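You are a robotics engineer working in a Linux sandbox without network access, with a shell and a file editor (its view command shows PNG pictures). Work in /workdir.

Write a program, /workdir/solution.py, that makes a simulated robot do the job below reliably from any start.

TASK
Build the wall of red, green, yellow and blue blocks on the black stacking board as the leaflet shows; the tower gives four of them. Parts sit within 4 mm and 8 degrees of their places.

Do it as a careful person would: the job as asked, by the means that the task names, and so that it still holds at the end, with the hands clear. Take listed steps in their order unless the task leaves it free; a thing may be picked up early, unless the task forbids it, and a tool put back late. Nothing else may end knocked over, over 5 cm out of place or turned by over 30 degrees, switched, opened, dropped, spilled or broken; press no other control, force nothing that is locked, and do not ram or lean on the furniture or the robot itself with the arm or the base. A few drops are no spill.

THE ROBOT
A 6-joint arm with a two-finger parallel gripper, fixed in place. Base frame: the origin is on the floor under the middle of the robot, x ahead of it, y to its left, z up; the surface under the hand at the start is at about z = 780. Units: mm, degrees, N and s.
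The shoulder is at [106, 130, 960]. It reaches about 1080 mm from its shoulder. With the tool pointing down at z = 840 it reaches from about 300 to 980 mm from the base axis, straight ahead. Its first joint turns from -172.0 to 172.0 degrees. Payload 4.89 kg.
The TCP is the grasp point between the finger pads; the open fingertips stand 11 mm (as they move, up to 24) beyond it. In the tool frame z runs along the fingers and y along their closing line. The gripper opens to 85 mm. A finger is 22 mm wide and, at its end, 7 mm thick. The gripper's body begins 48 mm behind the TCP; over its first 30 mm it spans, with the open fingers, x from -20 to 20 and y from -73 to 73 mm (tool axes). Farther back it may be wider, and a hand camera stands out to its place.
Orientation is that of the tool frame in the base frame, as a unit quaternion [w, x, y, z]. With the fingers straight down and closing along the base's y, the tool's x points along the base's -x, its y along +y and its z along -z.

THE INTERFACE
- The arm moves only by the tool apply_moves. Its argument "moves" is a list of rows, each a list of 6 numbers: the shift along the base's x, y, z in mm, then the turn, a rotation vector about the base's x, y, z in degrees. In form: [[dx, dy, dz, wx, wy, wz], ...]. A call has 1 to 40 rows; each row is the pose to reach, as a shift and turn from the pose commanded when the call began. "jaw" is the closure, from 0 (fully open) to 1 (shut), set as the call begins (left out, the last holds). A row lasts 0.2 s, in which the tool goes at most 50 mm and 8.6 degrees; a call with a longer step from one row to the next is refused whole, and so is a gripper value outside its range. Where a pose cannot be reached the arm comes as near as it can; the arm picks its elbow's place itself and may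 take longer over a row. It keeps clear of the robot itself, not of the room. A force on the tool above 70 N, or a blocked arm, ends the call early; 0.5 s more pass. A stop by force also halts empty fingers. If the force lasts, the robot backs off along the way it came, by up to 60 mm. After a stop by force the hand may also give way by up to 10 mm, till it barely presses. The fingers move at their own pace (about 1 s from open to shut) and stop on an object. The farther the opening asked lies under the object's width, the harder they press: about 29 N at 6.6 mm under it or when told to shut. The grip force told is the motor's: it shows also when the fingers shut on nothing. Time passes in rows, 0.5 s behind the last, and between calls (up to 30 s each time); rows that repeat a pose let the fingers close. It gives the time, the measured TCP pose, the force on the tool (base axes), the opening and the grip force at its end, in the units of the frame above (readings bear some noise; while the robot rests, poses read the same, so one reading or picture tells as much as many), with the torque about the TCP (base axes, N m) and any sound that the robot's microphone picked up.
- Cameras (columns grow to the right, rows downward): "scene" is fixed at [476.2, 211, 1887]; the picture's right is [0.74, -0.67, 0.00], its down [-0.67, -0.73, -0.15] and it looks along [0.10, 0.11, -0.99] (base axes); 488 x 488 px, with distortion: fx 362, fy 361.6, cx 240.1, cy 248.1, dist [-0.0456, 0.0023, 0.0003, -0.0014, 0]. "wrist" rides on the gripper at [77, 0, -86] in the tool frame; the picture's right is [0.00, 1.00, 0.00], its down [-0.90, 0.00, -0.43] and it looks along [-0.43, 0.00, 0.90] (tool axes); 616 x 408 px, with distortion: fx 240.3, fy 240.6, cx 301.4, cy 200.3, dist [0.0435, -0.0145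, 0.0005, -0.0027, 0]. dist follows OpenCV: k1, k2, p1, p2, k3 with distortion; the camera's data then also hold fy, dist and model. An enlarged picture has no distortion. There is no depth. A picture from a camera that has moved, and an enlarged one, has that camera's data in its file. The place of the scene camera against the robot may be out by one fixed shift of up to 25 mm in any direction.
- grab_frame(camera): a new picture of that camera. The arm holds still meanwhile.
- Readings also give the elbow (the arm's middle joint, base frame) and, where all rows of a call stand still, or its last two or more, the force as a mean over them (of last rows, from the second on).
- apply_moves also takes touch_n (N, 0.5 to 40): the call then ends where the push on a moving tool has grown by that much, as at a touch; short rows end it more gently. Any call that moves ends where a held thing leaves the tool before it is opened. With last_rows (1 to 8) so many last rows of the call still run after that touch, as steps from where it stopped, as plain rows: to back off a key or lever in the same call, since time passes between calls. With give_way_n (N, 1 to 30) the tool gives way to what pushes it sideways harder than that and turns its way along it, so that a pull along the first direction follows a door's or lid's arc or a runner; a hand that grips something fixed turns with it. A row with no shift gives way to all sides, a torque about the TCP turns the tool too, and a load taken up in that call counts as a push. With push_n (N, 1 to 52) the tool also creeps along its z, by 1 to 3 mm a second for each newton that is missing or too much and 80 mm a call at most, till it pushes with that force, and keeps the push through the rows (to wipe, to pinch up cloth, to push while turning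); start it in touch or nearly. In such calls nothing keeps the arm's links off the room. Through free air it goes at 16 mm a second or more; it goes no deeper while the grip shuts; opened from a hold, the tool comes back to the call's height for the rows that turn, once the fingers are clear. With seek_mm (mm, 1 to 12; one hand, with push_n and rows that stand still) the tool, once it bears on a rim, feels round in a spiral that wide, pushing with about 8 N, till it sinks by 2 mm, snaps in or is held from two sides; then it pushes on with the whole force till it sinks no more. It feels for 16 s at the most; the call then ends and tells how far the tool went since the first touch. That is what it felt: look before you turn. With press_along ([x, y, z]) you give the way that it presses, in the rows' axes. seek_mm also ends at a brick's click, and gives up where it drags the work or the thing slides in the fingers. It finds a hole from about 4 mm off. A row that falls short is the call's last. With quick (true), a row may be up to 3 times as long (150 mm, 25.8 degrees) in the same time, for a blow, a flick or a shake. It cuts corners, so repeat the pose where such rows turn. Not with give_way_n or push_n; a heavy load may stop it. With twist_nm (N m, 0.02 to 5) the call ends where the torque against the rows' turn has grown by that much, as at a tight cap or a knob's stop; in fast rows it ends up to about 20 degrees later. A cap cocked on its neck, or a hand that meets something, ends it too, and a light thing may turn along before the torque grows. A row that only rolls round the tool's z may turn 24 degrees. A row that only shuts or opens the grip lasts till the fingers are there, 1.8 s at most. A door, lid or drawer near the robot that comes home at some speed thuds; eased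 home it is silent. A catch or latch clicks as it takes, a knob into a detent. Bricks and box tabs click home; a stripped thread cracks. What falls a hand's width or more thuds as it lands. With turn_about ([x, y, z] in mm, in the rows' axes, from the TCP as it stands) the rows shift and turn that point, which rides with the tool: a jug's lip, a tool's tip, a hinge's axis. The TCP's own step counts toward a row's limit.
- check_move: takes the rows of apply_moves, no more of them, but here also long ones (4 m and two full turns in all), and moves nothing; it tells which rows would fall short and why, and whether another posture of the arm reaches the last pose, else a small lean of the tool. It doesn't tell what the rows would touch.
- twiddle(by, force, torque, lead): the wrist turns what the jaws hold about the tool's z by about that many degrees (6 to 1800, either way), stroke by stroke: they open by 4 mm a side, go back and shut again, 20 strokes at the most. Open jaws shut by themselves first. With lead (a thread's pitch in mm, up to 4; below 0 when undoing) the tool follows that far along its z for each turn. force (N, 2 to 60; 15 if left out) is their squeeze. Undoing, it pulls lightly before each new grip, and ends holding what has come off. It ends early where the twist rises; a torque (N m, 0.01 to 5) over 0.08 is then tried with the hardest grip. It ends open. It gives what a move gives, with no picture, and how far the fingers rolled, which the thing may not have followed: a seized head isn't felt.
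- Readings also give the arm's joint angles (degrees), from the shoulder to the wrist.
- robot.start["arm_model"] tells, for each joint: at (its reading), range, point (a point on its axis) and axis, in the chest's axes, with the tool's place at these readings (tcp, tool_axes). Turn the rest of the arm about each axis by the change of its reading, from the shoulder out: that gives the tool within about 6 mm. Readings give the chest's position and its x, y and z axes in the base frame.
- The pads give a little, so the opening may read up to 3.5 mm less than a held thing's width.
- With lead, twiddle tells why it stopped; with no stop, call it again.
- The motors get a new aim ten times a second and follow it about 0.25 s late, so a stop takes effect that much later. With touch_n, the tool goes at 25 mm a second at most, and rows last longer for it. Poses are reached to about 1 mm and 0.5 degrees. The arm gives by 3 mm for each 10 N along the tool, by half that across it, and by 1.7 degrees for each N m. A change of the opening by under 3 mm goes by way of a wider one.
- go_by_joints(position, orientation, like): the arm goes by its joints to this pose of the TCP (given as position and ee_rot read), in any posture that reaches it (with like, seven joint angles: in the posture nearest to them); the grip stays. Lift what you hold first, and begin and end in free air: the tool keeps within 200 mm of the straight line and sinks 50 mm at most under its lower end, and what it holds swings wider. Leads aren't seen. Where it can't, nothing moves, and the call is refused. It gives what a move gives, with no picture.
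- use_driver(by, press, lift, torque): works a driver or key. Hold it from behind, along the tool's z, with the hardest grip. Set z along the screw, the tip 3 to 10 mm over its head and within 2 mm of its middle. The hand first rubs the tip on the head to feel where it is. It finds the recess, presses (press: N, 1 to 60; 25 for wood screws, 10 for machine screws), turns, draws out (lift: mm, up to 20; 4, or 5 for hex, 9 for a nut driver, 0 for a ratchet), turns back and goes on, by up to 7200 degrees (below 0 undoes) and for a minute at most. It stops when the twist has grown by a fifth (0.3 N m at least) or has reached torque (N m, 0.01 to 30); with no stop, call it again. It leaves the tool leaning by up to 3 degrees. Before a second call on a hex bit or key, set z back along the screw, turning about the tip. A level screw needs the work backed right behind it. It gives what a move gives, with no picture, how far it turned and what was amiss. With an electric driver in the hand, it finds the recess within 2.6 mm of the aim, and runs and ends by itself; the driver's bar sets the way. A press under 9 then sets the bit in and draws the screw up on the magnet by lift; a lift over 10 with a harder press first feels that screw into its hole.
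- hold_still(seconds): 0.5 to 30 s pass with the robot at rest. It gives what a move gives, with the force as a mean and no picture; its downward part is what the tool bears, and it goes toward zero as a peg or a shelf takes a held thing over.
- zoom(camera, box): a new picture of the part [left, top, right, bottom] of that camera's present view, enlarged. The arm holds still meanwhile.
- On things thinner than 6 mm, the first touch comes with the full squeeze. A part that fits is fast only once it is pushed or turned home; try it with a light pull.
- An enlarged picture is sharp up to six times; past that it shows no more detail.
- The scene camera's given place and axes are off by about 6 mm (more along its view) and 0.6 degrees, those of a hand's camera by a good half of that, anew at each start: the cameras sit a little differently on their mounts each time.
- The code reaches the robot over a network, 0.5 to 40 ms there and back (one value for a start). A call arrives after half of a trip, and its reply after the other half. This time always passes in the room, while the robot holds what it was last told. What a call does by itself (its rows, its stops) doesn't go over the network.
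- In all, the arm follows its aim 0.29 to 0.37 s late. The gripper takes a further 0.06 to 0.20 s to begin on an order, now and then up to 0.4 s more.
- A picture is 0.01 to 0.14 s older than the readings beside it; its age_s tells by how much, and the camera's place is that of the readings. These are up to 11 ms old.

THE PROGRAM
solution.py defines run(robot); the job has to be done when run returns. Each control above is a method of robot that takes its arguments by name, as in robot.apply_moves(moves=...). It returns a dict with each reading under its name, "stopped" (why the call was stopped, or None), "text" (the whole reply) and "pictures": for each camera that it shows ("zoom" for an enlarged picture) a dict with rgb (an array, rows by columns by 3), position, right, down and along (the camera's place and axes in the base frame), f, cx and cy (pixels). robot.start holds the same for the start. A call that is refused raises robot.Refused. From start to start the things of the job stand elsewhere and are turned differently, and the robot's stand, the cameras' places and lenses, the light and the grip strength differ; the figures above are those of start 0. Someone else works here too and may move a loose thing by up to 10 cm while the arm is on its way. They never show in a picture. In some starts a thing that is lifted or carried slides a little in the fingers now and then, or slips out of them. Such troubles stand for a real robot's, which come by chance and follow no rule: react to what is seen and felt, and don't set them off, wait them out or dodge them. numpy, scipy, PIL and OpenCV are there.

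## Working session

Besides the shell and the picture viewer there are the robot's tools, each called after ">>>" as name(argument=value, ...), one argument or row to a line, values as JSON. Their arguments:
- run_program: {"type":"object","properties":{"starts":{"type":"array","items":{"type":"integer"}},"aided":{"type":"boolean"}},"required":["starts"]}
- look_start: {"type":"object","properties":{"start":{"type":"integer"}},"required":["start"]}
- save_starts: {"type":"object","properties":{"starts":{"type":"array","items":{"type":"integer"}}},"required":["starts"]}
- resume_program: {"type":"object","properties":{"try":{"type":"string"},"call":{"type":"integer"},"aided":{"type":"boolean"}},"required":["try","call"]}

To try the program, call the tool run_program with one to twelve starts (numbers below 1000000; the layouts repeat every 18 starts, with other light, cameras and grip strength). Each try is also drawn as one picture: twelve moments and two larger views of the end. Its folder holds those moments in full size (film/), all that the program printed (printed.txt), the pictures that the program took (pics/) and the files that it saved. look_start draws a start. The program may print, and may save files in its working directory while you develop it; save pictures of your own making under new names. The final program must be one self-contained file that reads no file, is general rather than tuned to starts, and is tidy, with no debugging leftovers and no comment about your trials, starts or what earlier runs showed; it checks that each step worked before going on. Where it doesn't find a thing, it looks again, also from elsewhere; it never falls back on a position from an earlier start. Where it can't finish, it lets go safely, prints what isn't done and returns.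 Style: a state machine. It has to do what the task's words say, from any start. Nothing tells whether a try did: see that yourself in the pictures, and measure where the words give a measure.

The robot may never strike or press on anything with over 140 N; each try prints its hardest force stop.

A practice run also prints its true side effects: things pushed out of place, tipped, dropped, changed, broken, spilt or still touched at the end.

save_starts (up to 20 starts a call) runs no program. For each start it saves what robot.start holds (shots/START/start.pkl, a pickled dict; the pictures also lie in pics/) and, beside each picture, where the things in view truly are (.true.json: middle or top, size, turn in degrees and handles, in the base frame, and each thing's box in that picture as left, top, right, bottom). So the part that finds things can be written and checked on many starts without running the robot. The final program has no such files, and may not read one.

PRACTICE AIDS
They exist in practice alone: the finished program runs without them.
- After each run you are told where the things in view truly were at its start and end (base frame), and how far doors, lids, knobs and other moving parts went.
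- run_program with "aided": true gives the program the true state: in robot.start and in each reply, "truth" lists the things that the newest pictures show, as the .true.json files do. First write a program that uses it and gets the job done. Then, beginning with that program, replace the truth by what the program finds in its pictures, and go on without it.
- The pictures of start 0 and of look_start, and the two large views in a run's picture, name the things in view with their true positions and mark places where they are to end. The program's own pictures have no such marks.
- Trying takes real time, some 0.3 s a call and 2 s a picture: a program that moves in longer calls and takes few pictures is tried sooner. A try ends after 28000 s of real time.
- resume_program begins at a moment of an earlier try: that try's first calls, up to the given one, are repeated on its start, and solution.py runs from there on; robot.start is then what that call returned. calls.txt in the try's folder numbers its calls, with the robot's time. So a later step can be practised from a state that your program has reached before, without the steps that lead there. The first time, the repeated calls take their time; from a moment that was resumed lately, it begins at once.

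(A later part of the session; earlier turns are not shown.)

View /workdir/tmp/a.png

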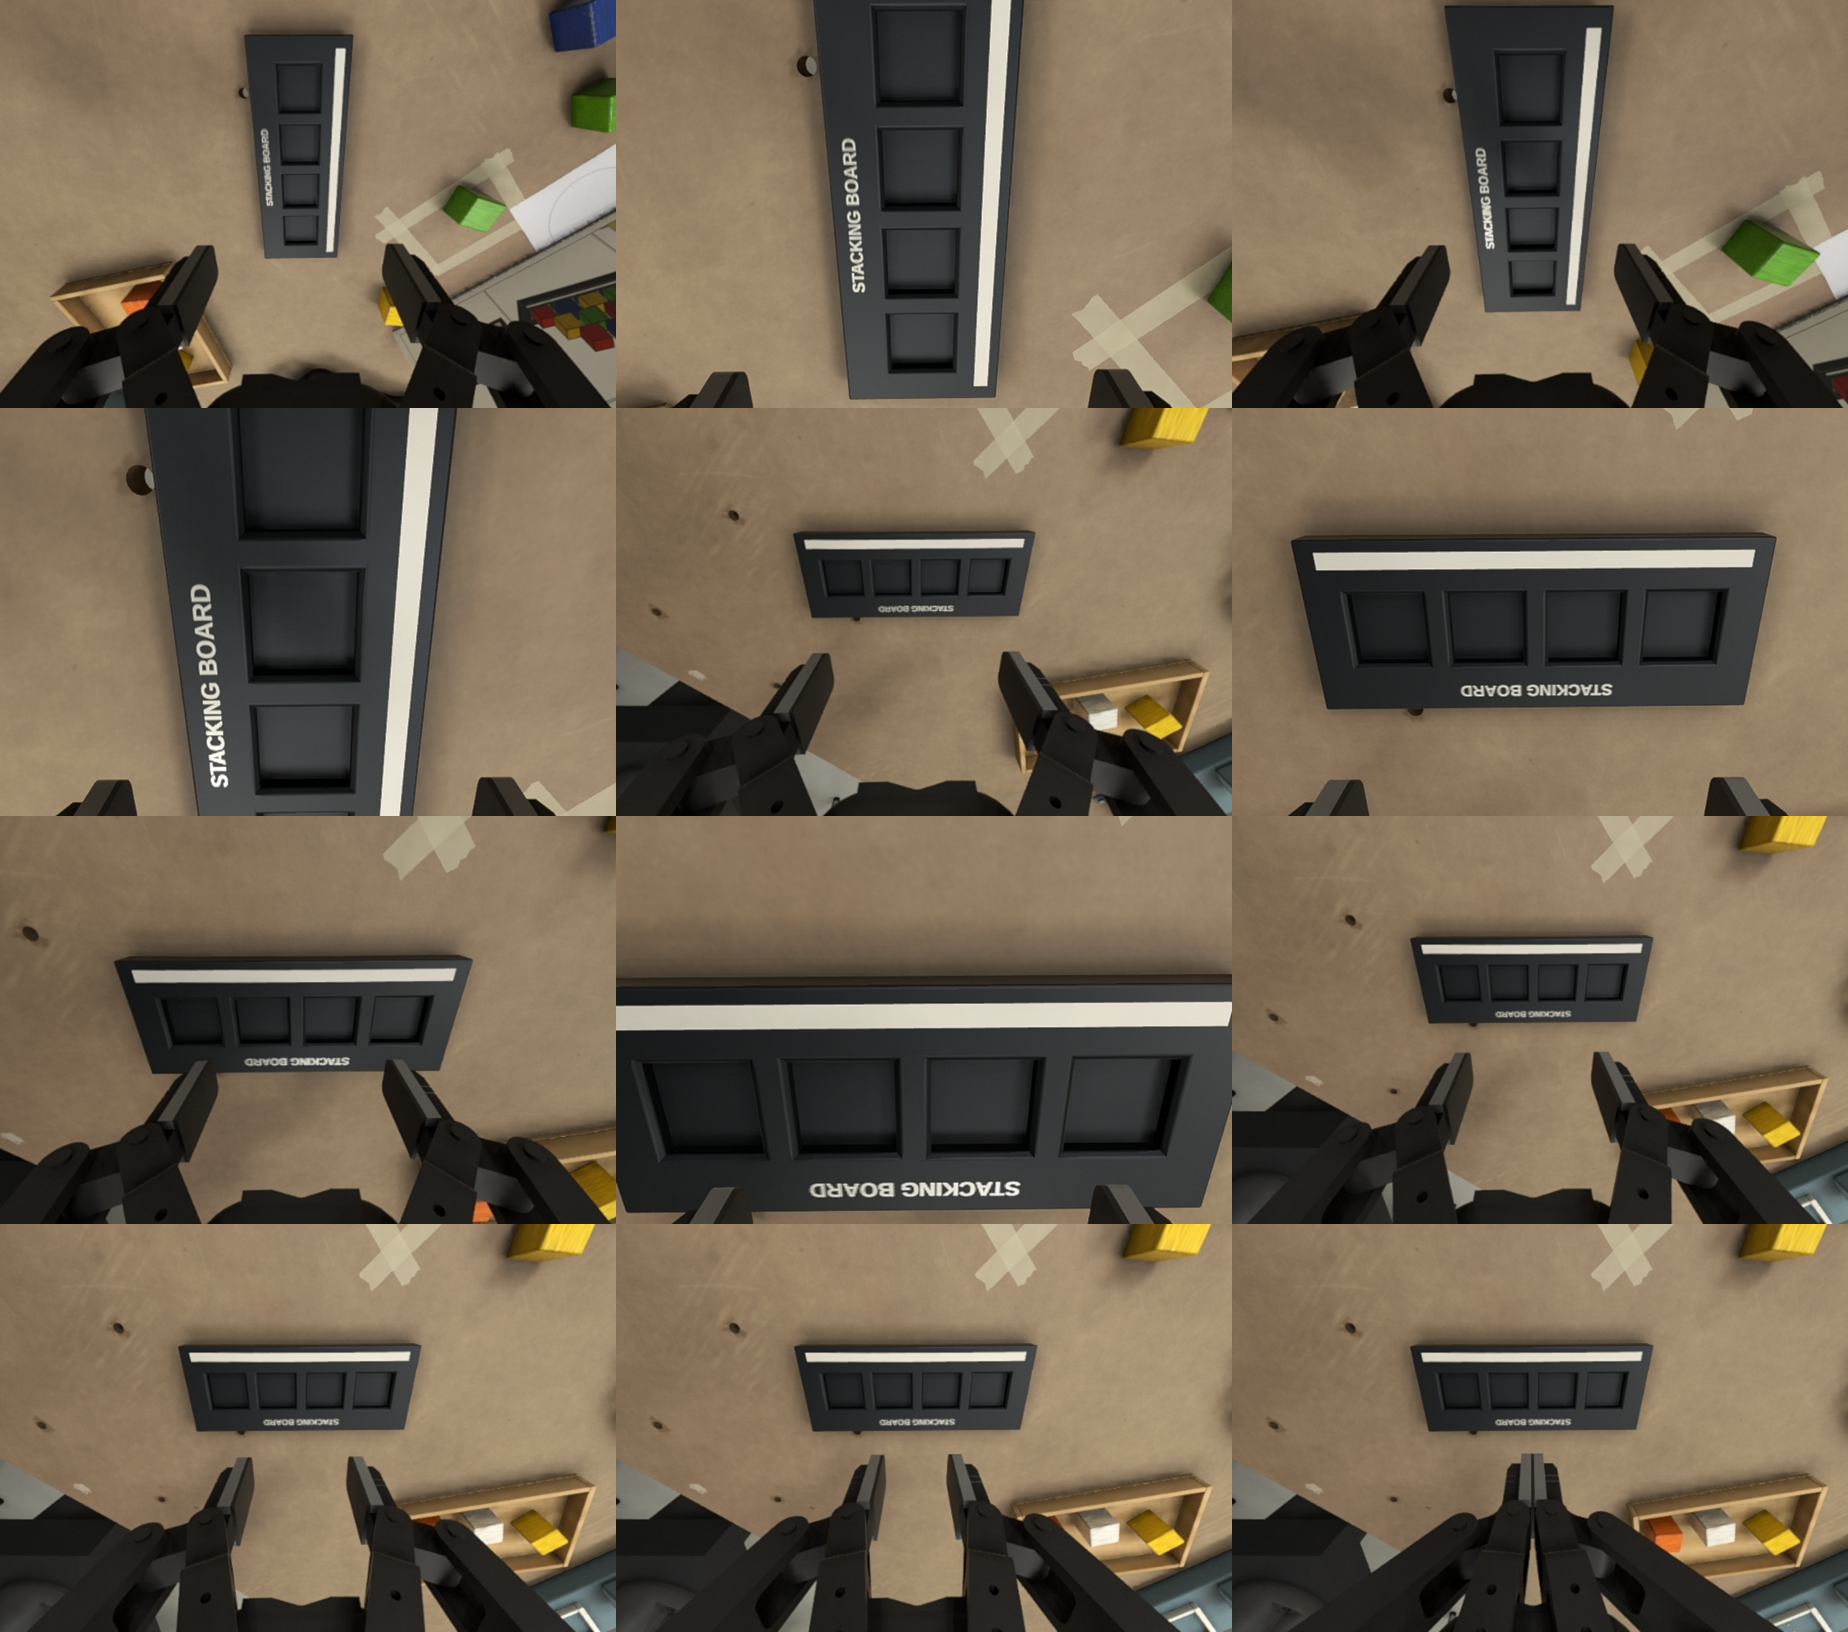

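```bash
cd /workdir; cat > rect.py <<'E'
import pickle,numpy as np,cv2
from PIL import Image
L=pickle.load(open('runs/004_start10/log.pkl','rb'))
def project(c,P):
    d=P-c['position']; z=d@c['along']; x=d@c['right']/z; y=d@c['down']/z
    if 'dist' in c:
        k1,k2,p1,p2,k3=c['dist']; r2=x*x+y*y; g=1+k1*r2+k2*r2**2+k3*r2**3
        x,y=x*g+2*p1*x*y+p2*(r2+2*x*x), y*g+p1*(r2+2*y*y)+2*p2*x*y
    return np.stack([c['cx']+c['f']*x,c['cy']+c.get('fy',c['f'])*y],-1)
out=[]
last=None
for i,r in enumerate(L):
    if 'position' in r: last=r
    for n,c in r['pictures'].items():
        if last is None: continue
        from scipy.spatial.transform import Rotation as Rot
        q=last['ee_rot']; R=Rot.from_quat([*q[1:],q[0]]).as_matrix()
        print(i,n,last['position'],c['position'],np.round(R.T@(c['position']-last['position']),2),np.round(R.T@c['along'],4),np.round(R.T@c['right'],4),c['f'],c['cx'],c['cy'],c['age_s'])
        a=np.radians(-178); s=5
        X,Y=np.meshgrid(np.arange(-130*s,130*s)/s,np.arange(55*s,-55*s,-1)/s)
        P=np.stack([451+X*np.cos(a)-Y*np.sin(a),378+X*np.sin(a)+Y*np.cos(a),np.full_like(X,798)],-1)
        uv=project(c,P).astype(np.float32)
        im=cv2.remap(c['rgb'],uv[...,0],uv[...,1],cv2.INTER_CUBIC)
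        im=(255*(im/255)**0.5).astype(np.uint8)
        for x in range(-130,131,10): cv2.line(im,((x+130)*s,0),((x+130)*s,20 if x%50 else 40),(255,0,0),1)
        for y in range(-50,51,10): cv2.line(im,(0,(55-y)*s),(20 if y else 40,(55-y)*s),(255,0,0),1)
        out.append(im)
Image.fromarray(np.vstack([out[2],out[6],out[8]])).save('tmp/a.png')
E
python3 rect.py
```

```text
2 wrist [451.7, 378.3, 1052.9] [ 374.7  376.9 1138.2] [ 76.83   1.22 -85.45] [-4.298e-01 -6.000e-04  9.029e-01] [-8.e-04  1.e+00  3.e-04] 240.3 301.4 200.3 0.052
4 wrist [452.2, 377.5, 948.9] [ 375.1  376.1 1034.1] [ 76.93   1.22 -85.35] [-0.4293 -0.      0.9032] [-9.000e-04  9.999e-01 -3.000e-04] 240.3 301.4 200.3 0.031
5 zoom [452.2, 377.5, 948.9] [ 375.1  376.1 1034.1] [ 76.93   1.22 -85.35] [-0.4294 -0.      0.9031] [-9.000e-04  9.999e-01 -4.000e-04] 488.1 307.2 281.4 0.038
7 wrist [452.8, 378.3, 871.0] [375.7 376.8 955.9] [ 76.94   1.12 -85.05] [-4.295e-01 -1.000e-04  9.031e-01] [-5.e-04  1.e+00 -1.e-04] 240.3 301.4 200.3 0.05
8 zoom [452.8, 378.3, 871.0] [375.7 376.8 955.9] [ 76.94   1.12 -85.05] [-4.295e-01 -1.000e-04  9.031e-01] [-5.e-04  1.e+00 -1.e-04] 488.1 307.2 281.4 0.023
10 wrist [451.0, 378.1, 948.4] [ 447.8  455.9 1033.7] [ 77.98  -0.19 -85.2 ] [-0.4304 -0.0011  0.9026] [0.001  1.     0.0017] 240.3 301.4 200.3 0.02
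11 zoom [451.0, 378.1, 948.4] [ 447.8  455.9 1033.7] [ 77.98  -0.19 -85.2 ] [-0.4304 -0.001   0.9026] [0.0011 1.     0.0016] 488.1 307.2 281.4 0.027
13 wrist [453.9, 378.6, 866.5] [451.2 456.5 951.9] [ 77.95   0.17 -85.4 ] [-4.306e-01 -8.000e-04  9.026e-01] [-9.e-04  1.e+00  5.e-04] 240.3 301.4 200.3 0.019
14 zoom [453.9, 378.6, 866.5] [451.1 456.5 951.9] [ 7.795e+01  7.000e-02 -8.540e+01] [-4.306e-01 -8.000e-04  9.026e-01] [-9.e-04  1.e+00  4.e-04] 488.1 307.2 281.4 0.025
17 wrist [450.2, 375.4, 948.7] [ 447.2  453.4 1033.8] [ 78.06  -0.13 -85.1 ] [-0.4306 -0.001   0.9025] [-1.3e-03  1.0e+00  5.0e-04] 240.3 301.4 200.3 0.019
20 wrist [450.2, 375.4, 948.7] [ 447.2  453.4 1033.8] [ 78.06  -0.13 -85.1 ] [-0.4306 -0.001   0.9025] [-1.3e-03  1.0e+00  5.0e-04] 240.3 301.4 200.3 0.048
23 wrist [450.2, 375.5, 948.7] [ 447.2  453.4 1033.8] [ 77.96  -0.13 -85.1 ] [-0.4306 -0.001   0.9026] [-1.3e-03  1.0e+00  5.0e-04] 240.3 301.4 200.3 0.034
26 wrist [450.2, 375.4, 948.7] [ 447.2  453.4 1033.8] [ 78.06  -0.13 -85.1 ] [-0.4306 -0.001   0.9025] [-1.3e-03  1.0e+00  5.0e-04] 240.3 301.4 200.3 0.02
```

View /workdir/tmp/a.png

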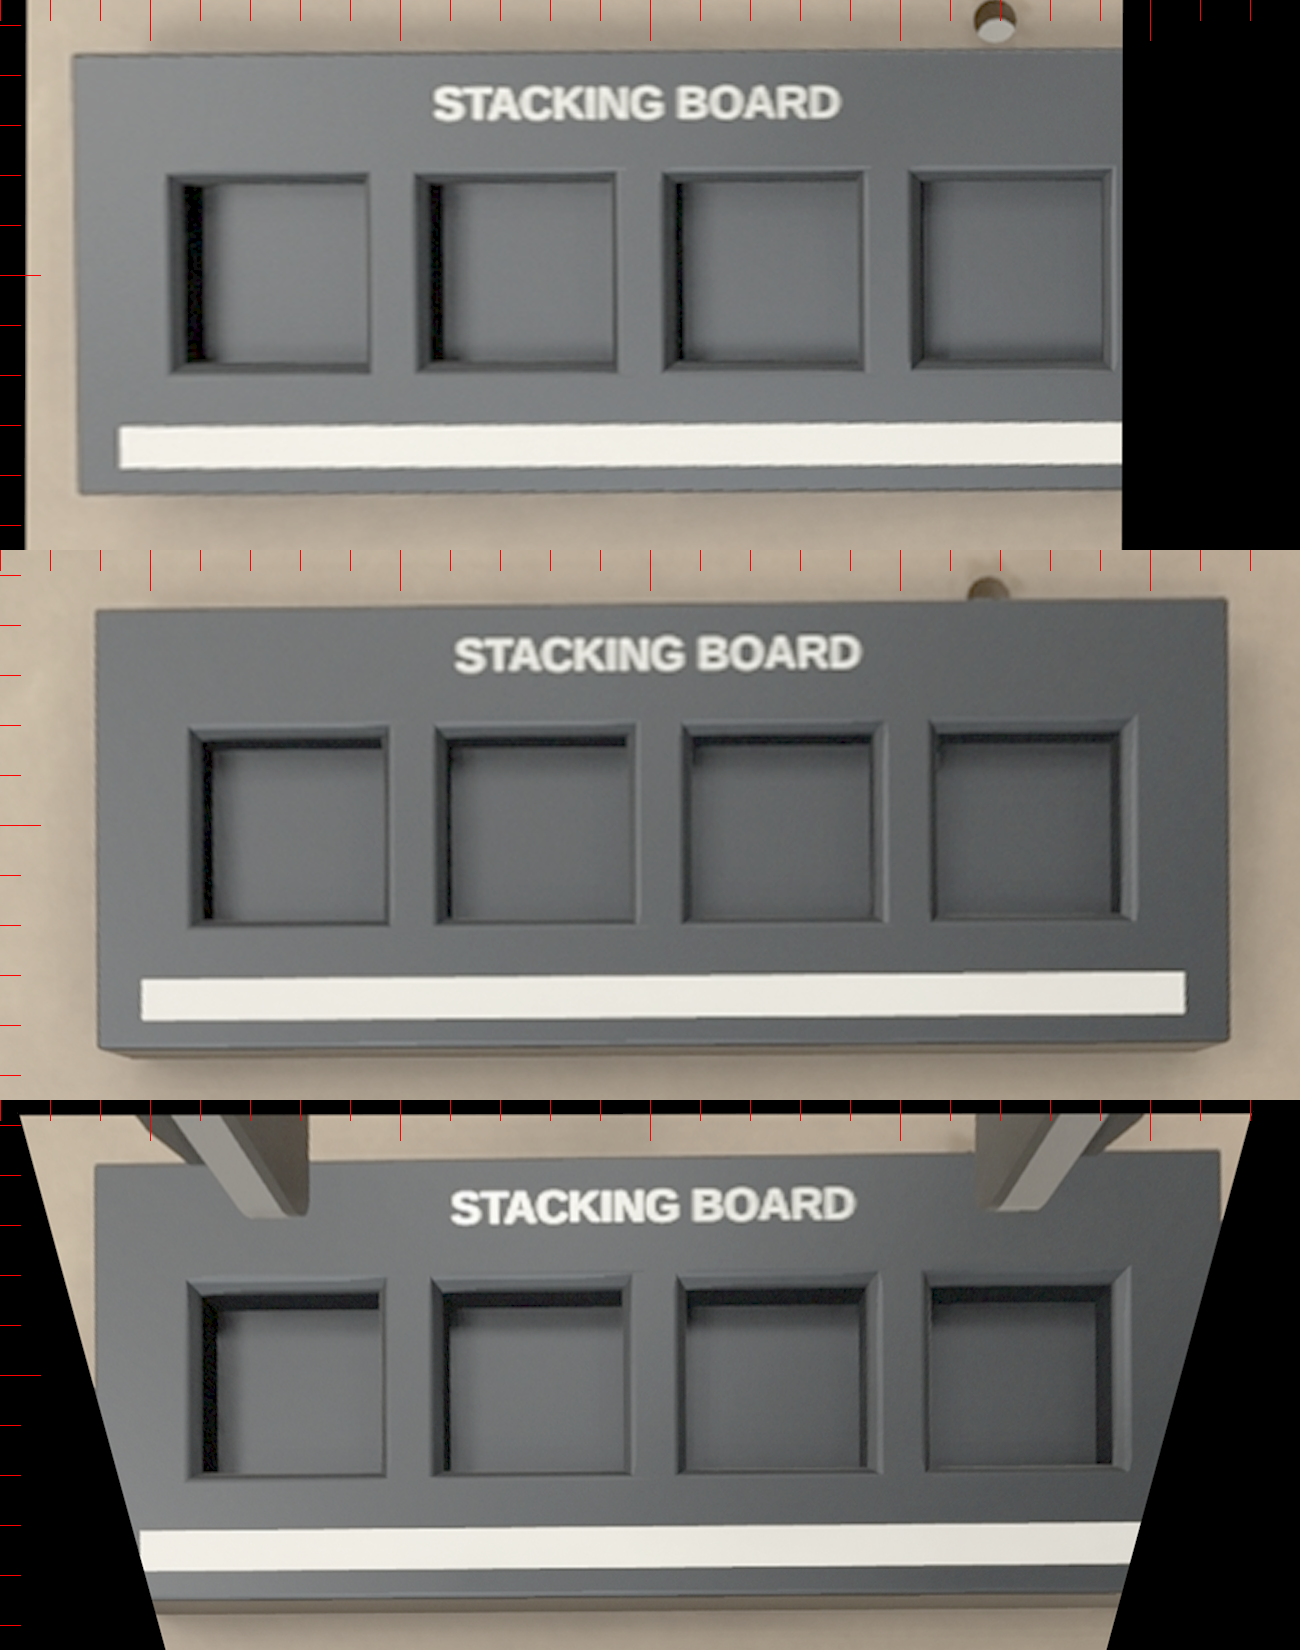

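View /workdir/tmp/b.png

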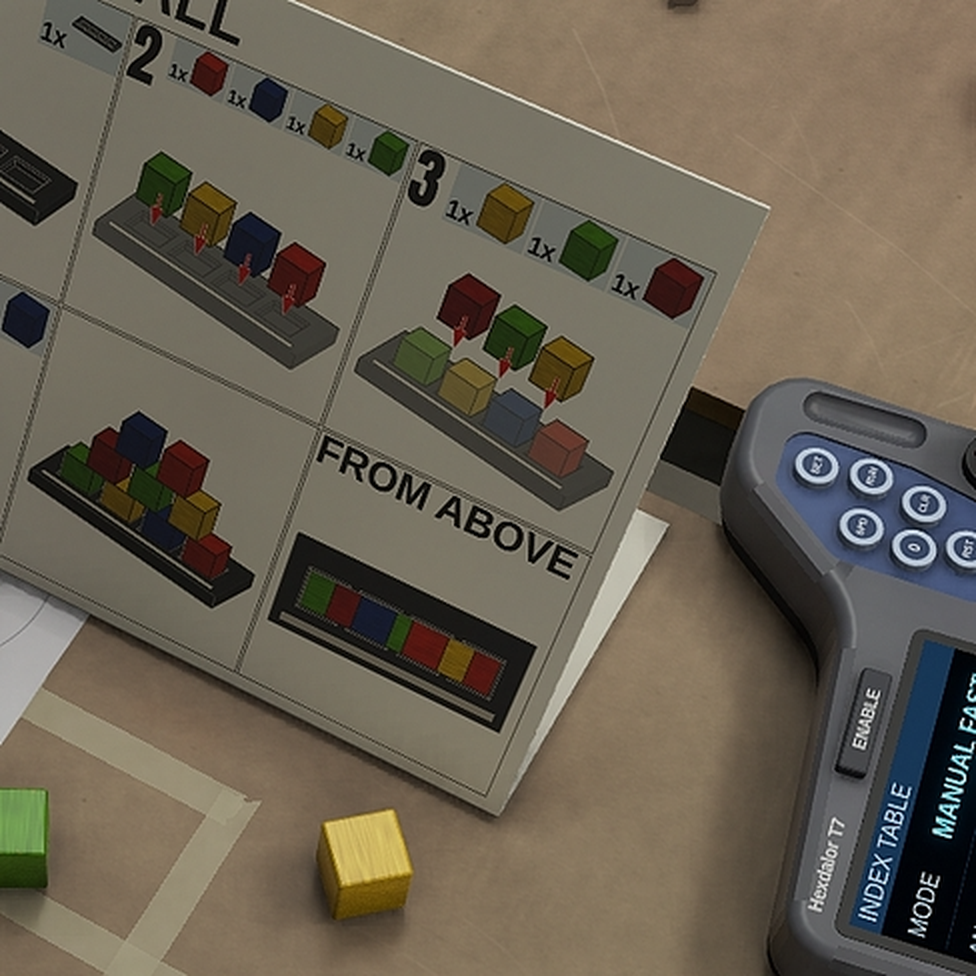

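```bash
cd /workdir
cat > solution.py <<'E'
import numpy as np, cv2, pickle, time
from scipy.spatial.transform import Rotation as Rot
class A:
    def __init__(s,robot):
        s.r=robot; s.p=np.array(robot.start['position']); s.yaw=0; s.log=[]
    def go(s,p,yaw,step=45,hold=1,**k):
        d=np.array(p,float)-s.p; dy=yaw-s.yaw
        n=int(max(np.linalg.norm(d)/step,abs(dy)/8))+1
        rows=[[*(d*(i+1)/n),0,0,dy*(i+1)/n] for i in range(n)]
        rows=[[float(x) for x in r] for r in rows]
        r=s.r.apply_moves(moves=rows+[rows[-1]]*hold,**k)
        s.p=np.array(p,float); s.yaw=yaw
        s.log.append(r)
        q=r['ee_rot']; e=(Rot.from_quat([*q[1:],q[0]])*(Rot.from_euler('z',yaw,degrees=True)*Rot.from_quat([0,1,0,0])).inv()).as_rotvec(degrees=True)
        print(r['time'],'d',np.round(d,1),'err',np.round(r['position']-s.p,1),np.round(e,2),r['contact_force'],r['gripper_width'],r['grip_force'],r['stopped'] or '')
        return r
    def pic(s):
        s.log.append(s.r.grab_frame(camera='wrist'))
    def zoom(s,box):
        s.log.append(s.r.zoom(camera='wrist',box=box))
def run(robot):
    a=A(robot)
    T=robot.start['truth']
    b=[t for t in T if t['name']=='stacking board'][0]
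    g=[t for t in T if t['name']=='green wooden block'][1]
    a.go([500,420,1250],45); a.pic()
    x,y,z=g['centre']; yw=(g['yaw']-45+45)%90-45+45
    a.go([x,y,900],yw,jaw=0.35); a.pic(); a.zoom([147,60,455,264])
    a.go([x,y,900],yw)
    for d in ([1,0,0],[2,0,0],[1,0,0],[0,0,0],[0,.5,0],[0,1,0],[0,3,0],[0,0,0],[0,0,-1],[0,0,-5],[0,0,-15],[0,0,-50]):
        a.go(np.array([x,y,900])+d,yw)
    a.pic(); a.zoom([147,100,455,304])
    a.go([x,y,812],yw,step=10)
    a.pic(); a.zoom([147,180,455,384])
    a.go([x,y,812],yw,jaw=1,hold=0)
    a.pic(); a.zoom([147,180,455,384])
    a.go([x,y,900],yw)
    a.pic(); a.zoom([147,180,455,384])
    x,y,_=b['centre']; c,s=np.cos(np.radians(b['yaw'])),np.sin(np.radians(b['yaw']))
    x-=75.6*c; y-=75.6*s; yw=b['yaw']+180
    a.go([x,y,900],yw); a.pic()
    r=a.go([x,y,845],yw,step=20); a.pic()
    for i in range(2):
        r=a.go(a.p+np.array([x,y,845])-r['position'],yw)
    r=a.go(a.p+[0,0,-30],yw,step=1,touch_n=3)
    print(r['text'],r['position'])
    a.go(a.p,yw); 
    r=a.go(a.p,yw,jaw=0.35,hold=0); print(r['position']); a.pic()
    r=a.go(a.p+[0,0,70],yw); a.pic(); print(r['position'])
    print([t for t in a.log[-1]['truth'] if 'green' in t['name']],x,y)
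    pickle.dump(a.log,open('log.pkl','wb'))
E
```

```text
(no output)
```

>>> run_program(
  starts=[10],
  aided=true,
)

```text
start 10: the program ran to its end; ended at 40 s after 41 calls; force stops 0; side effects: none; picture: runs/005_start10/film.png
truly, at the start (base frame, mm): stacking board middle [451.0, 378.0, 789.0], turned -178.0 degrees; green wooden block middle [382.0, 661.0, 797.0], turned -62.0 degrees; yellow wooden block middle [776.0, 194.0, 802.0], turned -130.0 degrees; blue wooden block middle [373.0, 769.0, 937.0], turned 65.0 degrees; red wooden block middle [373.0, 770.0, 902.0], turned 60.0 degrees; red wooden block middle [373.0, 769.0, 867.0], turned 58.0 degrees; green wooden block middle [491.0, 571.0, 797.0], turned -106.0 degrees; yellow wooden block middle [645.0, 516.0, 797.0], turned -93.0 degrees; blue wooden block middle [317.0, 610.0, 797.0], turned 34.0 degrees; red wooden block middle [373.0, 770.0, 832.0], turned 61.0 degrees; orange wooden block middle [633.0, 186.0, 802.0], turned 8.0 degrees; white wooden block middle [694.0, 204.0, 802.0], turned 20.0 degrees; block tray middle [717.0, 173.0, 793.0], turned 15.0 degrees
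truly, at the end (base frame, mm): stacking board middle [451.0, 378.0, 789.0], turned -178.0 degrees; green wooden block middle [382.0, 661.0, 797.0], turned -62.0 degrees; yellow wooden block middle [776.0, 194.0, 802.0], turned -130.0 degrees; blue wooden block middle [373.0, 769.0, 937.0], turned 65.0 degrees; red wooden block middle [373.0, 770.0, 902.0], turned 60.0 degrees; red wooden block middle [373.0, 769.0, 867.0], turned 58.0 degrees; green wooden block middle [526.0, 380.0, 807.0], turned -178.0 degrees; yellow wooden block middle [645.0, 516.0, 797.0], turned -93.0 degrees; blue wooden block middle [317.0, 610.0, 797.0], turned 34.0 degrees; red wooden block middle [373.0, 770.0, 832.0], turned 61.0 degrees; orange wooden block middle [633.0, 186.0, 802.0], turned 8.0 degrees; white wooden block middle [694.0, 204.0, 802.0], turned 20.0 degrees; block tray middle [717.0, 173.0, 793.0], turned 15.0 degrees; target sheet middle [501.0, 735.0, 780.0]; block wall leaflet middle [637.0, 746.0, 913.0], turned -45.0 degrees; pendant enabling bar middle [877.0, 509.0, 835.0], slid to -0.0 (shut 0.0, open 2.0)
truly, parts that move: pendant enabling bar slides from 0 (shut) to 2 (open) mm: -0 at the start, -0 to -0 on the way, -0 at the end; pendant store key slides from 0 (shut) to 2 (open) mm: -0 at the start, -0 to -0 on the way, -0 at the end
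.1 0.0 
16.6 d [ 0.  0. -1.] err [0.4 0.2 0. ] [-0.14  0.18 -0.01] [0.0, 0.4, -1.0] 55.1 0.0 
17.7 d [ 0.  0. -4.] err [ 0.5  0.1 -0.1] [-0.14  0.18 -0.01] [0.1, 0.3, -0.2] 55.1 0.0 
18.8 d [  0.   0. -10.] err [ 0.8  1.5 -1.2] [-0.14  0.18 -0.01] [-0.9, 1.1, 0.4] 55.1 0.0 
19.9 d [  0.   0. -35.] err [-0.4  1.4 -2.4] [-0.14  0.18 -0.01] [0.1, -1.3, 0.2] 55.1 0.0 
21.7 d [  0.   0. -38.] err [ 0.2  0.9 -0.8] [-0.14  0.18 -0.01] [0.1, 0.4, -0.6] 55.1 0.1 
23.3 d [0. 0. 0.] err [ 0.2  0.9 -0.7] [-0.14  0.18 -0.01] [-0.5, 0.7, 0.4] 34.7 23.9 
24.7 d [ 0.  0. 88.] err [-1.5  0.8  3.1] [-0.14  0.18 -0.01] [-0.1, -0.2, 0.4] 34.7 23.9 
27.6 d [  35.6 -190.4    0. ] err [-2.4 -0.3 -0.1] [-0.12  0.11 -0.05] [-0.1, 0.6, 0.1] 34.7 24.0 
29.2 d [  0.   0. -55.] err [-0.8  1.6  0.6] [-0.12  0.11 -0.05] [0.1, 0.4, -0.3] 34.7 23.5 
30.3 d [ 0.8 -1.6 -0.6] err [-0.3  0.7  1.1] [-0.12  0.11 -0.05] [-0.2, -0.1, -0.6] 34.7 24.0 
31.4 d [-0.4  0.8 -0.5] err [-0.6  1.1  0.2] [-0.12  0.11 -0.05] [-0.3, 0.0, -0.4] 34.7 23.6 
36.4 d [  0.   0. -30.] err [ 0.1  0.5 12.6] [-0.12  0.11 -0.05] [1.0, 0.7, 0.9] 34.7 23.6 stopped in row 22: the force on the tool changed by as much as was asked; the commanded pose now lies on the row's line, as far along as the tool got
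time: 36.4
position: [527.0, 380.4, 826.5]
ee_rot: [-0.001, -0.017, 1.0, -0.001]
contact_force: [1.0, 0.7, 0.9]
ft_torque: [-0.01, -0.02, -0.02]
gripper_width: 34.7
grip_force: 23.6
joint angles: [26.3, 28.1, 0.0, 104.7, 132.6, 90.0, 24.4]
elbow: [235.4, 95.5, 1333.9]
joints allow a turn about the tool's z of: [150.0, -200.0]
chest position: [-0.1, 0.0, 959.9]
chest axes: [[1.0, 0.0, 0.0], [0.0, 1.0, 0.0], [0.0, 0.0, 1.0]]
stopped in row 22: the force on the tool changed by as much as was asked; the commanded pose now lies on the row's line, as far along as the tool got [527.0, 380.4, 826.5]
37.5 d [0. 0. 0.] err [ 0.1  0.5 12.6] [-0.12  0.11 -0.05] [0.3, -0.5, 0.7] 34.7 23.9 
38.8 d [0. 0. 0.] err [ 0.1  0.5 12.6] [-0.12  0.11 -0.05] [0.0, -0.1, 0.1] 54.9 0.1 
[527.0, 380.4, 826.5]
40.1 d [ 0.  0. 70.] err [-1.5  1.9 11.1] [-0.12  0.11 -0.05] [0.0, -0.2, -0.3] 54.9 0.0 
[525.4, 381.8, 895.0]
[{'name': 'green wooden block', 'centre': [382.0, 661.0, 797.0], 'size': [35.0, 35.0, 35.0], 'yaw': -62.0, 'tilt': 0, 'foot_top_z': [780.0, 815.0]}, {'name': 'green wooden block', 'centre': [526.0, 380.0, 807.0], 'size': [35.0, 35.0, 35.0], 'yaw': -178.0, 'tilt': 0, 'foot_top_z': [790.0, 825.0]}] 526.5539465226436 380.63840195070907
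```

```bash
cd /workdir; head -16 runs/005_start10/printed.txt; cat > mont.py <<'E'
import sys,glob
from PIL import Image,ImageDraw
def mont(files,out,cols=3,scale=1):
    ims=[Image.open(x).convert('RGB') for x in files]
    w=max(m.width for m in ims);h=max(m.height for m in ims)
    o=Image.new('RGB',(w*cols,h*((len(ims)+cols-1)//cols)))
    for i,m in enumerate(ims):
        ImageDraw.Draw(m).text((4,4),files[i].split('/')[-1],fill=(255,255,0)); o.paste(m,(w*(i%cols),h*(i//cols)))
    if scale!=1: o=o.resize((int(o.width*scale),int(o.height*scale)),Image.LANCZOS)
    o.save(out)
if __name__=='__main__': mont(sys.argv[1:],'tmp/a.png')
E
python3 mont.py $(ls runs/005_start10/pics/*.png | tail -n +3 | sed -n '1,3p;5p;7p;9p;11,13p;15p;4p;14p')
```

```text
2.8 d [-47.5 343.3 184.3] err [ 1.3 -0.4  1.1] [-0.26  0.02 -0.33] [0.1, -0.6, 0.8] 85.2 0.0 
5.5 d [  -9.  151. -350.] err [ 3.   1.9 -0.7] [-0.3   0.21  0.06] [-0.9, 0.1, -0.2] 55.1 0.0 
6.7 d [0. 0. 0.] err [ 3.1  1.8 -0.4] [-0.14  0.18 -0.01] [-0.3, 0.4, 0.3] 55.1 0.0 
7.8 d [1. 0. 0.] err [ 2.1  1.8 -0.4] [-0.14  0.18 -0.01] [-0.2, -0.6, -0.6] 55.1 0.1 
8.9 d [1. 0. 0.] err [ 1.7  0.9 -1.3] [-0.14  0.18 -0.01] [-1.1, -0.4, 0.3] 55.1 0.0 
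10.0 d [-1.  0.  0.] err [ 0.6  0.4 -0.6] [-0.14  0.18 -0.01] [0.9, 0.2, 0.3] 55.1 0.1 
11.1 d [-1.  0.  0.] err [ 0.7  0.8 -0.6] [-0.14  0.18 -0.01] [0.1, 0.6, 0.4] 55.1 0.0 
12.2 d [0.  0.5 0. ] err [ 0.8  0.3 -0.7] [-0.14  0.18 -0.01] [0.4, -0.5, 0.1] 55.1 0.0 
13.3 d [0.  0.5 0. ] err [-0.1  1.2 -0.8] [-0.14  0.18 -0.01] [-0.1, 0.7, -0.2] 55.1 0.1 
14.4 d [0. 2. 0.] err [-0.4  1.5 -0.8] [-0.14  0.18 -0.01] [-0.9, 0.0, -0.2] 55.1 0.1 
15.5 d [ 0. -3.  0.] err [-0.7  0.4 -0.1] [-0.14  0.18 -0.01] [-0.5, 0.4, -0.4] 55.1 0.0 
16.6 d [ 0.  0. -1.] err [0.4 0.2 0. ] [-0.14  0.18 -0.01] [0.0, 0.4, -1.0] 55.1 0.0 
17.7 d [ 0.  0. -4.] err [ 0.5  0.1 -0.1] [-0.14  0.18 -0.01] [0.1, 0.3, -0.2] 55.1 0.0 
18.8 d [  0.   0. -10.] err [ 0.8  1.5 -1.2] [-0.14  0.18 -0.01] [-0.9, 1.1, 0.4] 55.1 0.0 
19.9 d [  0.   0. -35.] err [-0.4  1.4 -2.4] [-0.14  0.18 -0.01] [0.1, -1.3, 0.2] 55.1 0.0 
21.7 d [  0.   0. -38.] err [ 0.2  0.9 -0.8] [-0.14  0.18 -0.01] [0.1, 0.4, -0.6] 55.1 0.1 
```

View /workdir/tmp/a.png

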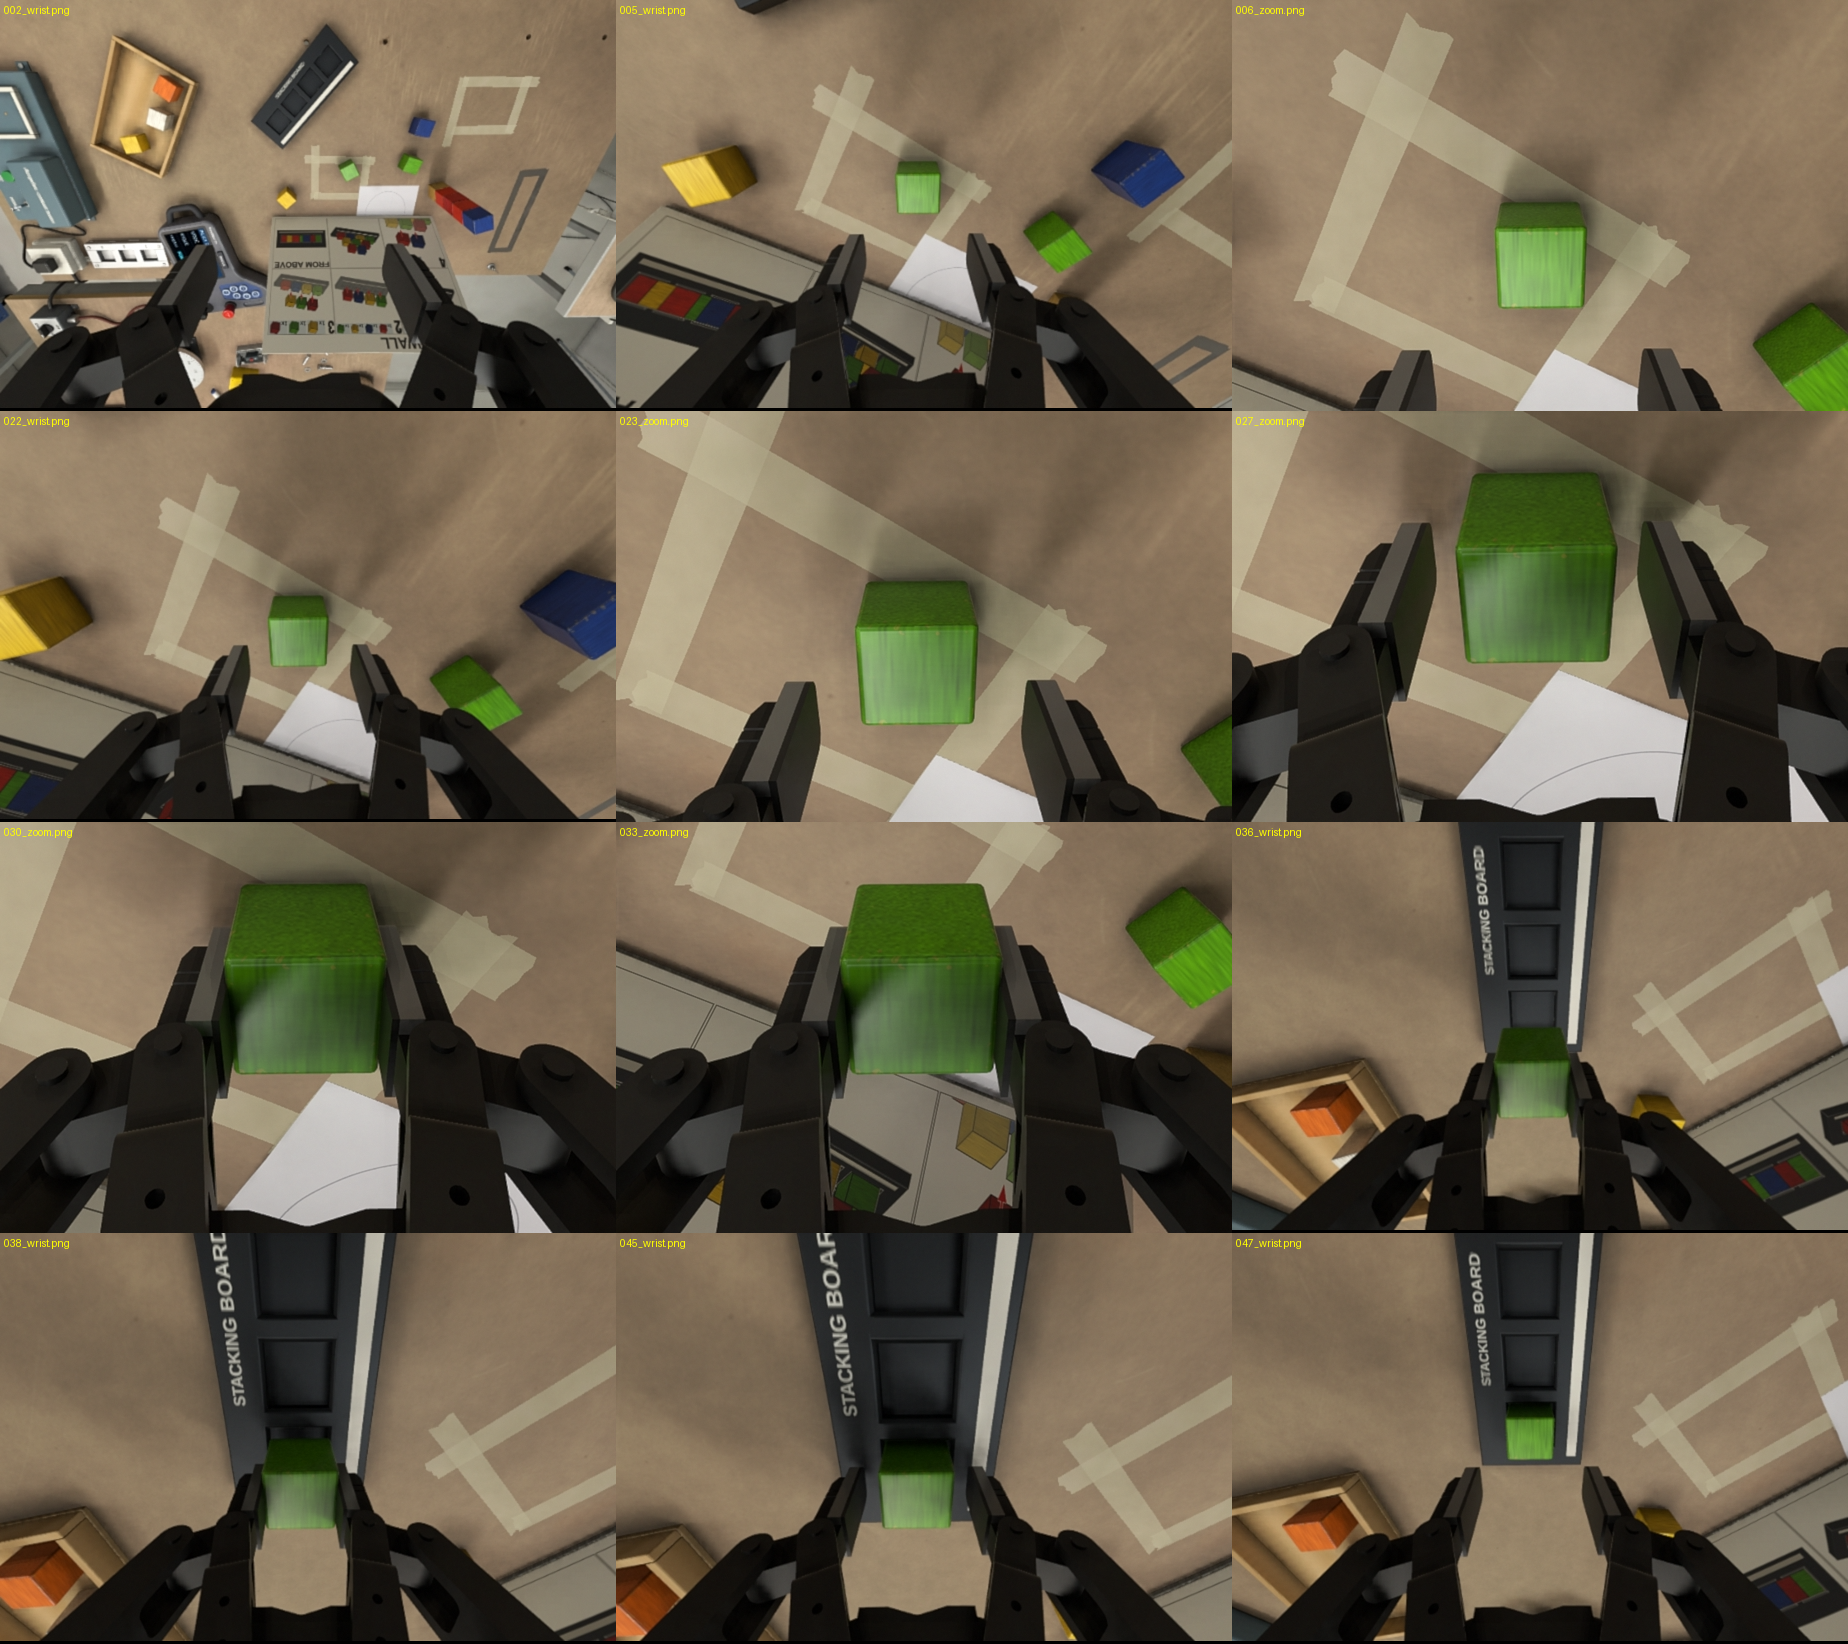

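```bash
cd /workdir
cat > solution.py <<'E'
import numpy as np, cv2, pickle, time
from scipy.spatial.transform import Rotation as Rot
def ori(yaw,lean=0):
    return Rot.from_euler('z',yaw,degrees=True)*Rot.from_quat([0,1,0,0])*Rot.from_euler('y',lean,degrees=True)
class A:
    def __init__(s,robot):
        s.r=robot; s.p=np.array(robot.start['position']); s.yaw=0; s.lean=0; s.log=[]; s.last=robot.start
    def go(s,p,yaw,lean=0,step=45,**k):
        d=np.array(p,float)-s.p; dy=yaw-s.yaw; dl=lean-s.lean
        n=int(max(np.linalg.norm(d)/step,np.hypot(dy,dl)/8))+1
        R0=ori(s.yaw,s.lean).inv()
        rows=[[*(d*t),*(ori(s.yaw+dy*t,s.lean+dl*t)*R0).as_rotvec(degrees=True)] for t in np.arange(1,n+1)/n]
        rows=[[float(x) for x in r] for r in rows]
        s.last=r=s.r.apply_moves(moves=rows+[rows[-1]],**k)
        s.p=np.array(p,float); s.yaw=yaw; s.lean=lean
        if r['stopped']: print(r['stopped'])
        return r
    def keep(s,tag,r):
        s.log.append(dict(tag=tag,pic=list(r['pictures'].values())[0],truth=r.get('truth'),read={k:v for k,v in s.last.items() if k not in('pictures','truth','text')}))
    def pic(s,tag): s.keep(tag,s.r.grab_frame(camera='wrist'))
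    def zoom(s,tag,box): s.keep(tag,s.r.zoom(camera='wrist',box=box))
def pol(r,az,z): return [60+r*np.cos(np.radians(az)),r*np.sin(np.radians(az)),z]
def run(robot):
    a=A(robot)
    T=robot.start['truth']
    c=robot.start['pictures']['scene']
    aim=c['position']+c['along']*(780-c['position'][2])/c['along'][2]
    az=np.degrees(np.arctan2(aim[1],aim[0]-60))
    a.go(a.p+[0,0,50],0)
    for d in (-20,18):
        a.go(pol(560,az+d,1230),az+d); a.pic('survey')
    tw=[t for t in T if t['centre'][2]>930][0]['centre']; z=np.degrees(np.arctan2(tw[1],tw[0]-60)); r=np.hypot(tw[1],tw[0]-60)
    a.go(pol(min(r,800),z,1050),z); a.pic('tower')
    b=[t for t in T if t['name']=='stacking board'][0]
    x,y,_=b['centre']; z=np.degrees(np.arctan2(y,x-60)); yw=(b['yaw']-z+90)%180-90+z
    y2=yw+(90 if yw<z else -90)
    a.go([x,y,1050],y2)
    a.go([x,y,980],y2); a.pic('board')
    a.go([x,y,960],yw); a.pic('board')
    a.go([x,y,1000],y2,20); a.pic('board')
    a.go([x,y,1000],y2,0)
    t=[t for t in T if t['centre'][2]==802 and 'yellow' in t['name']][0]['centre']; z=np.degrees(np.arctan2(t[1],t[0]-60)); r=np.hypot(t[1],t[0]-60)
    a.go(pol(min(r,850),z,1000),z)
    a.go(pol(min(r,850),z,930),z,jaw=0.3); a.pic('tray')
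    pickle.dump(dict(log=a.log,truth=T),open('log.pkl','wb'))
E
```

```text
(no output)
```

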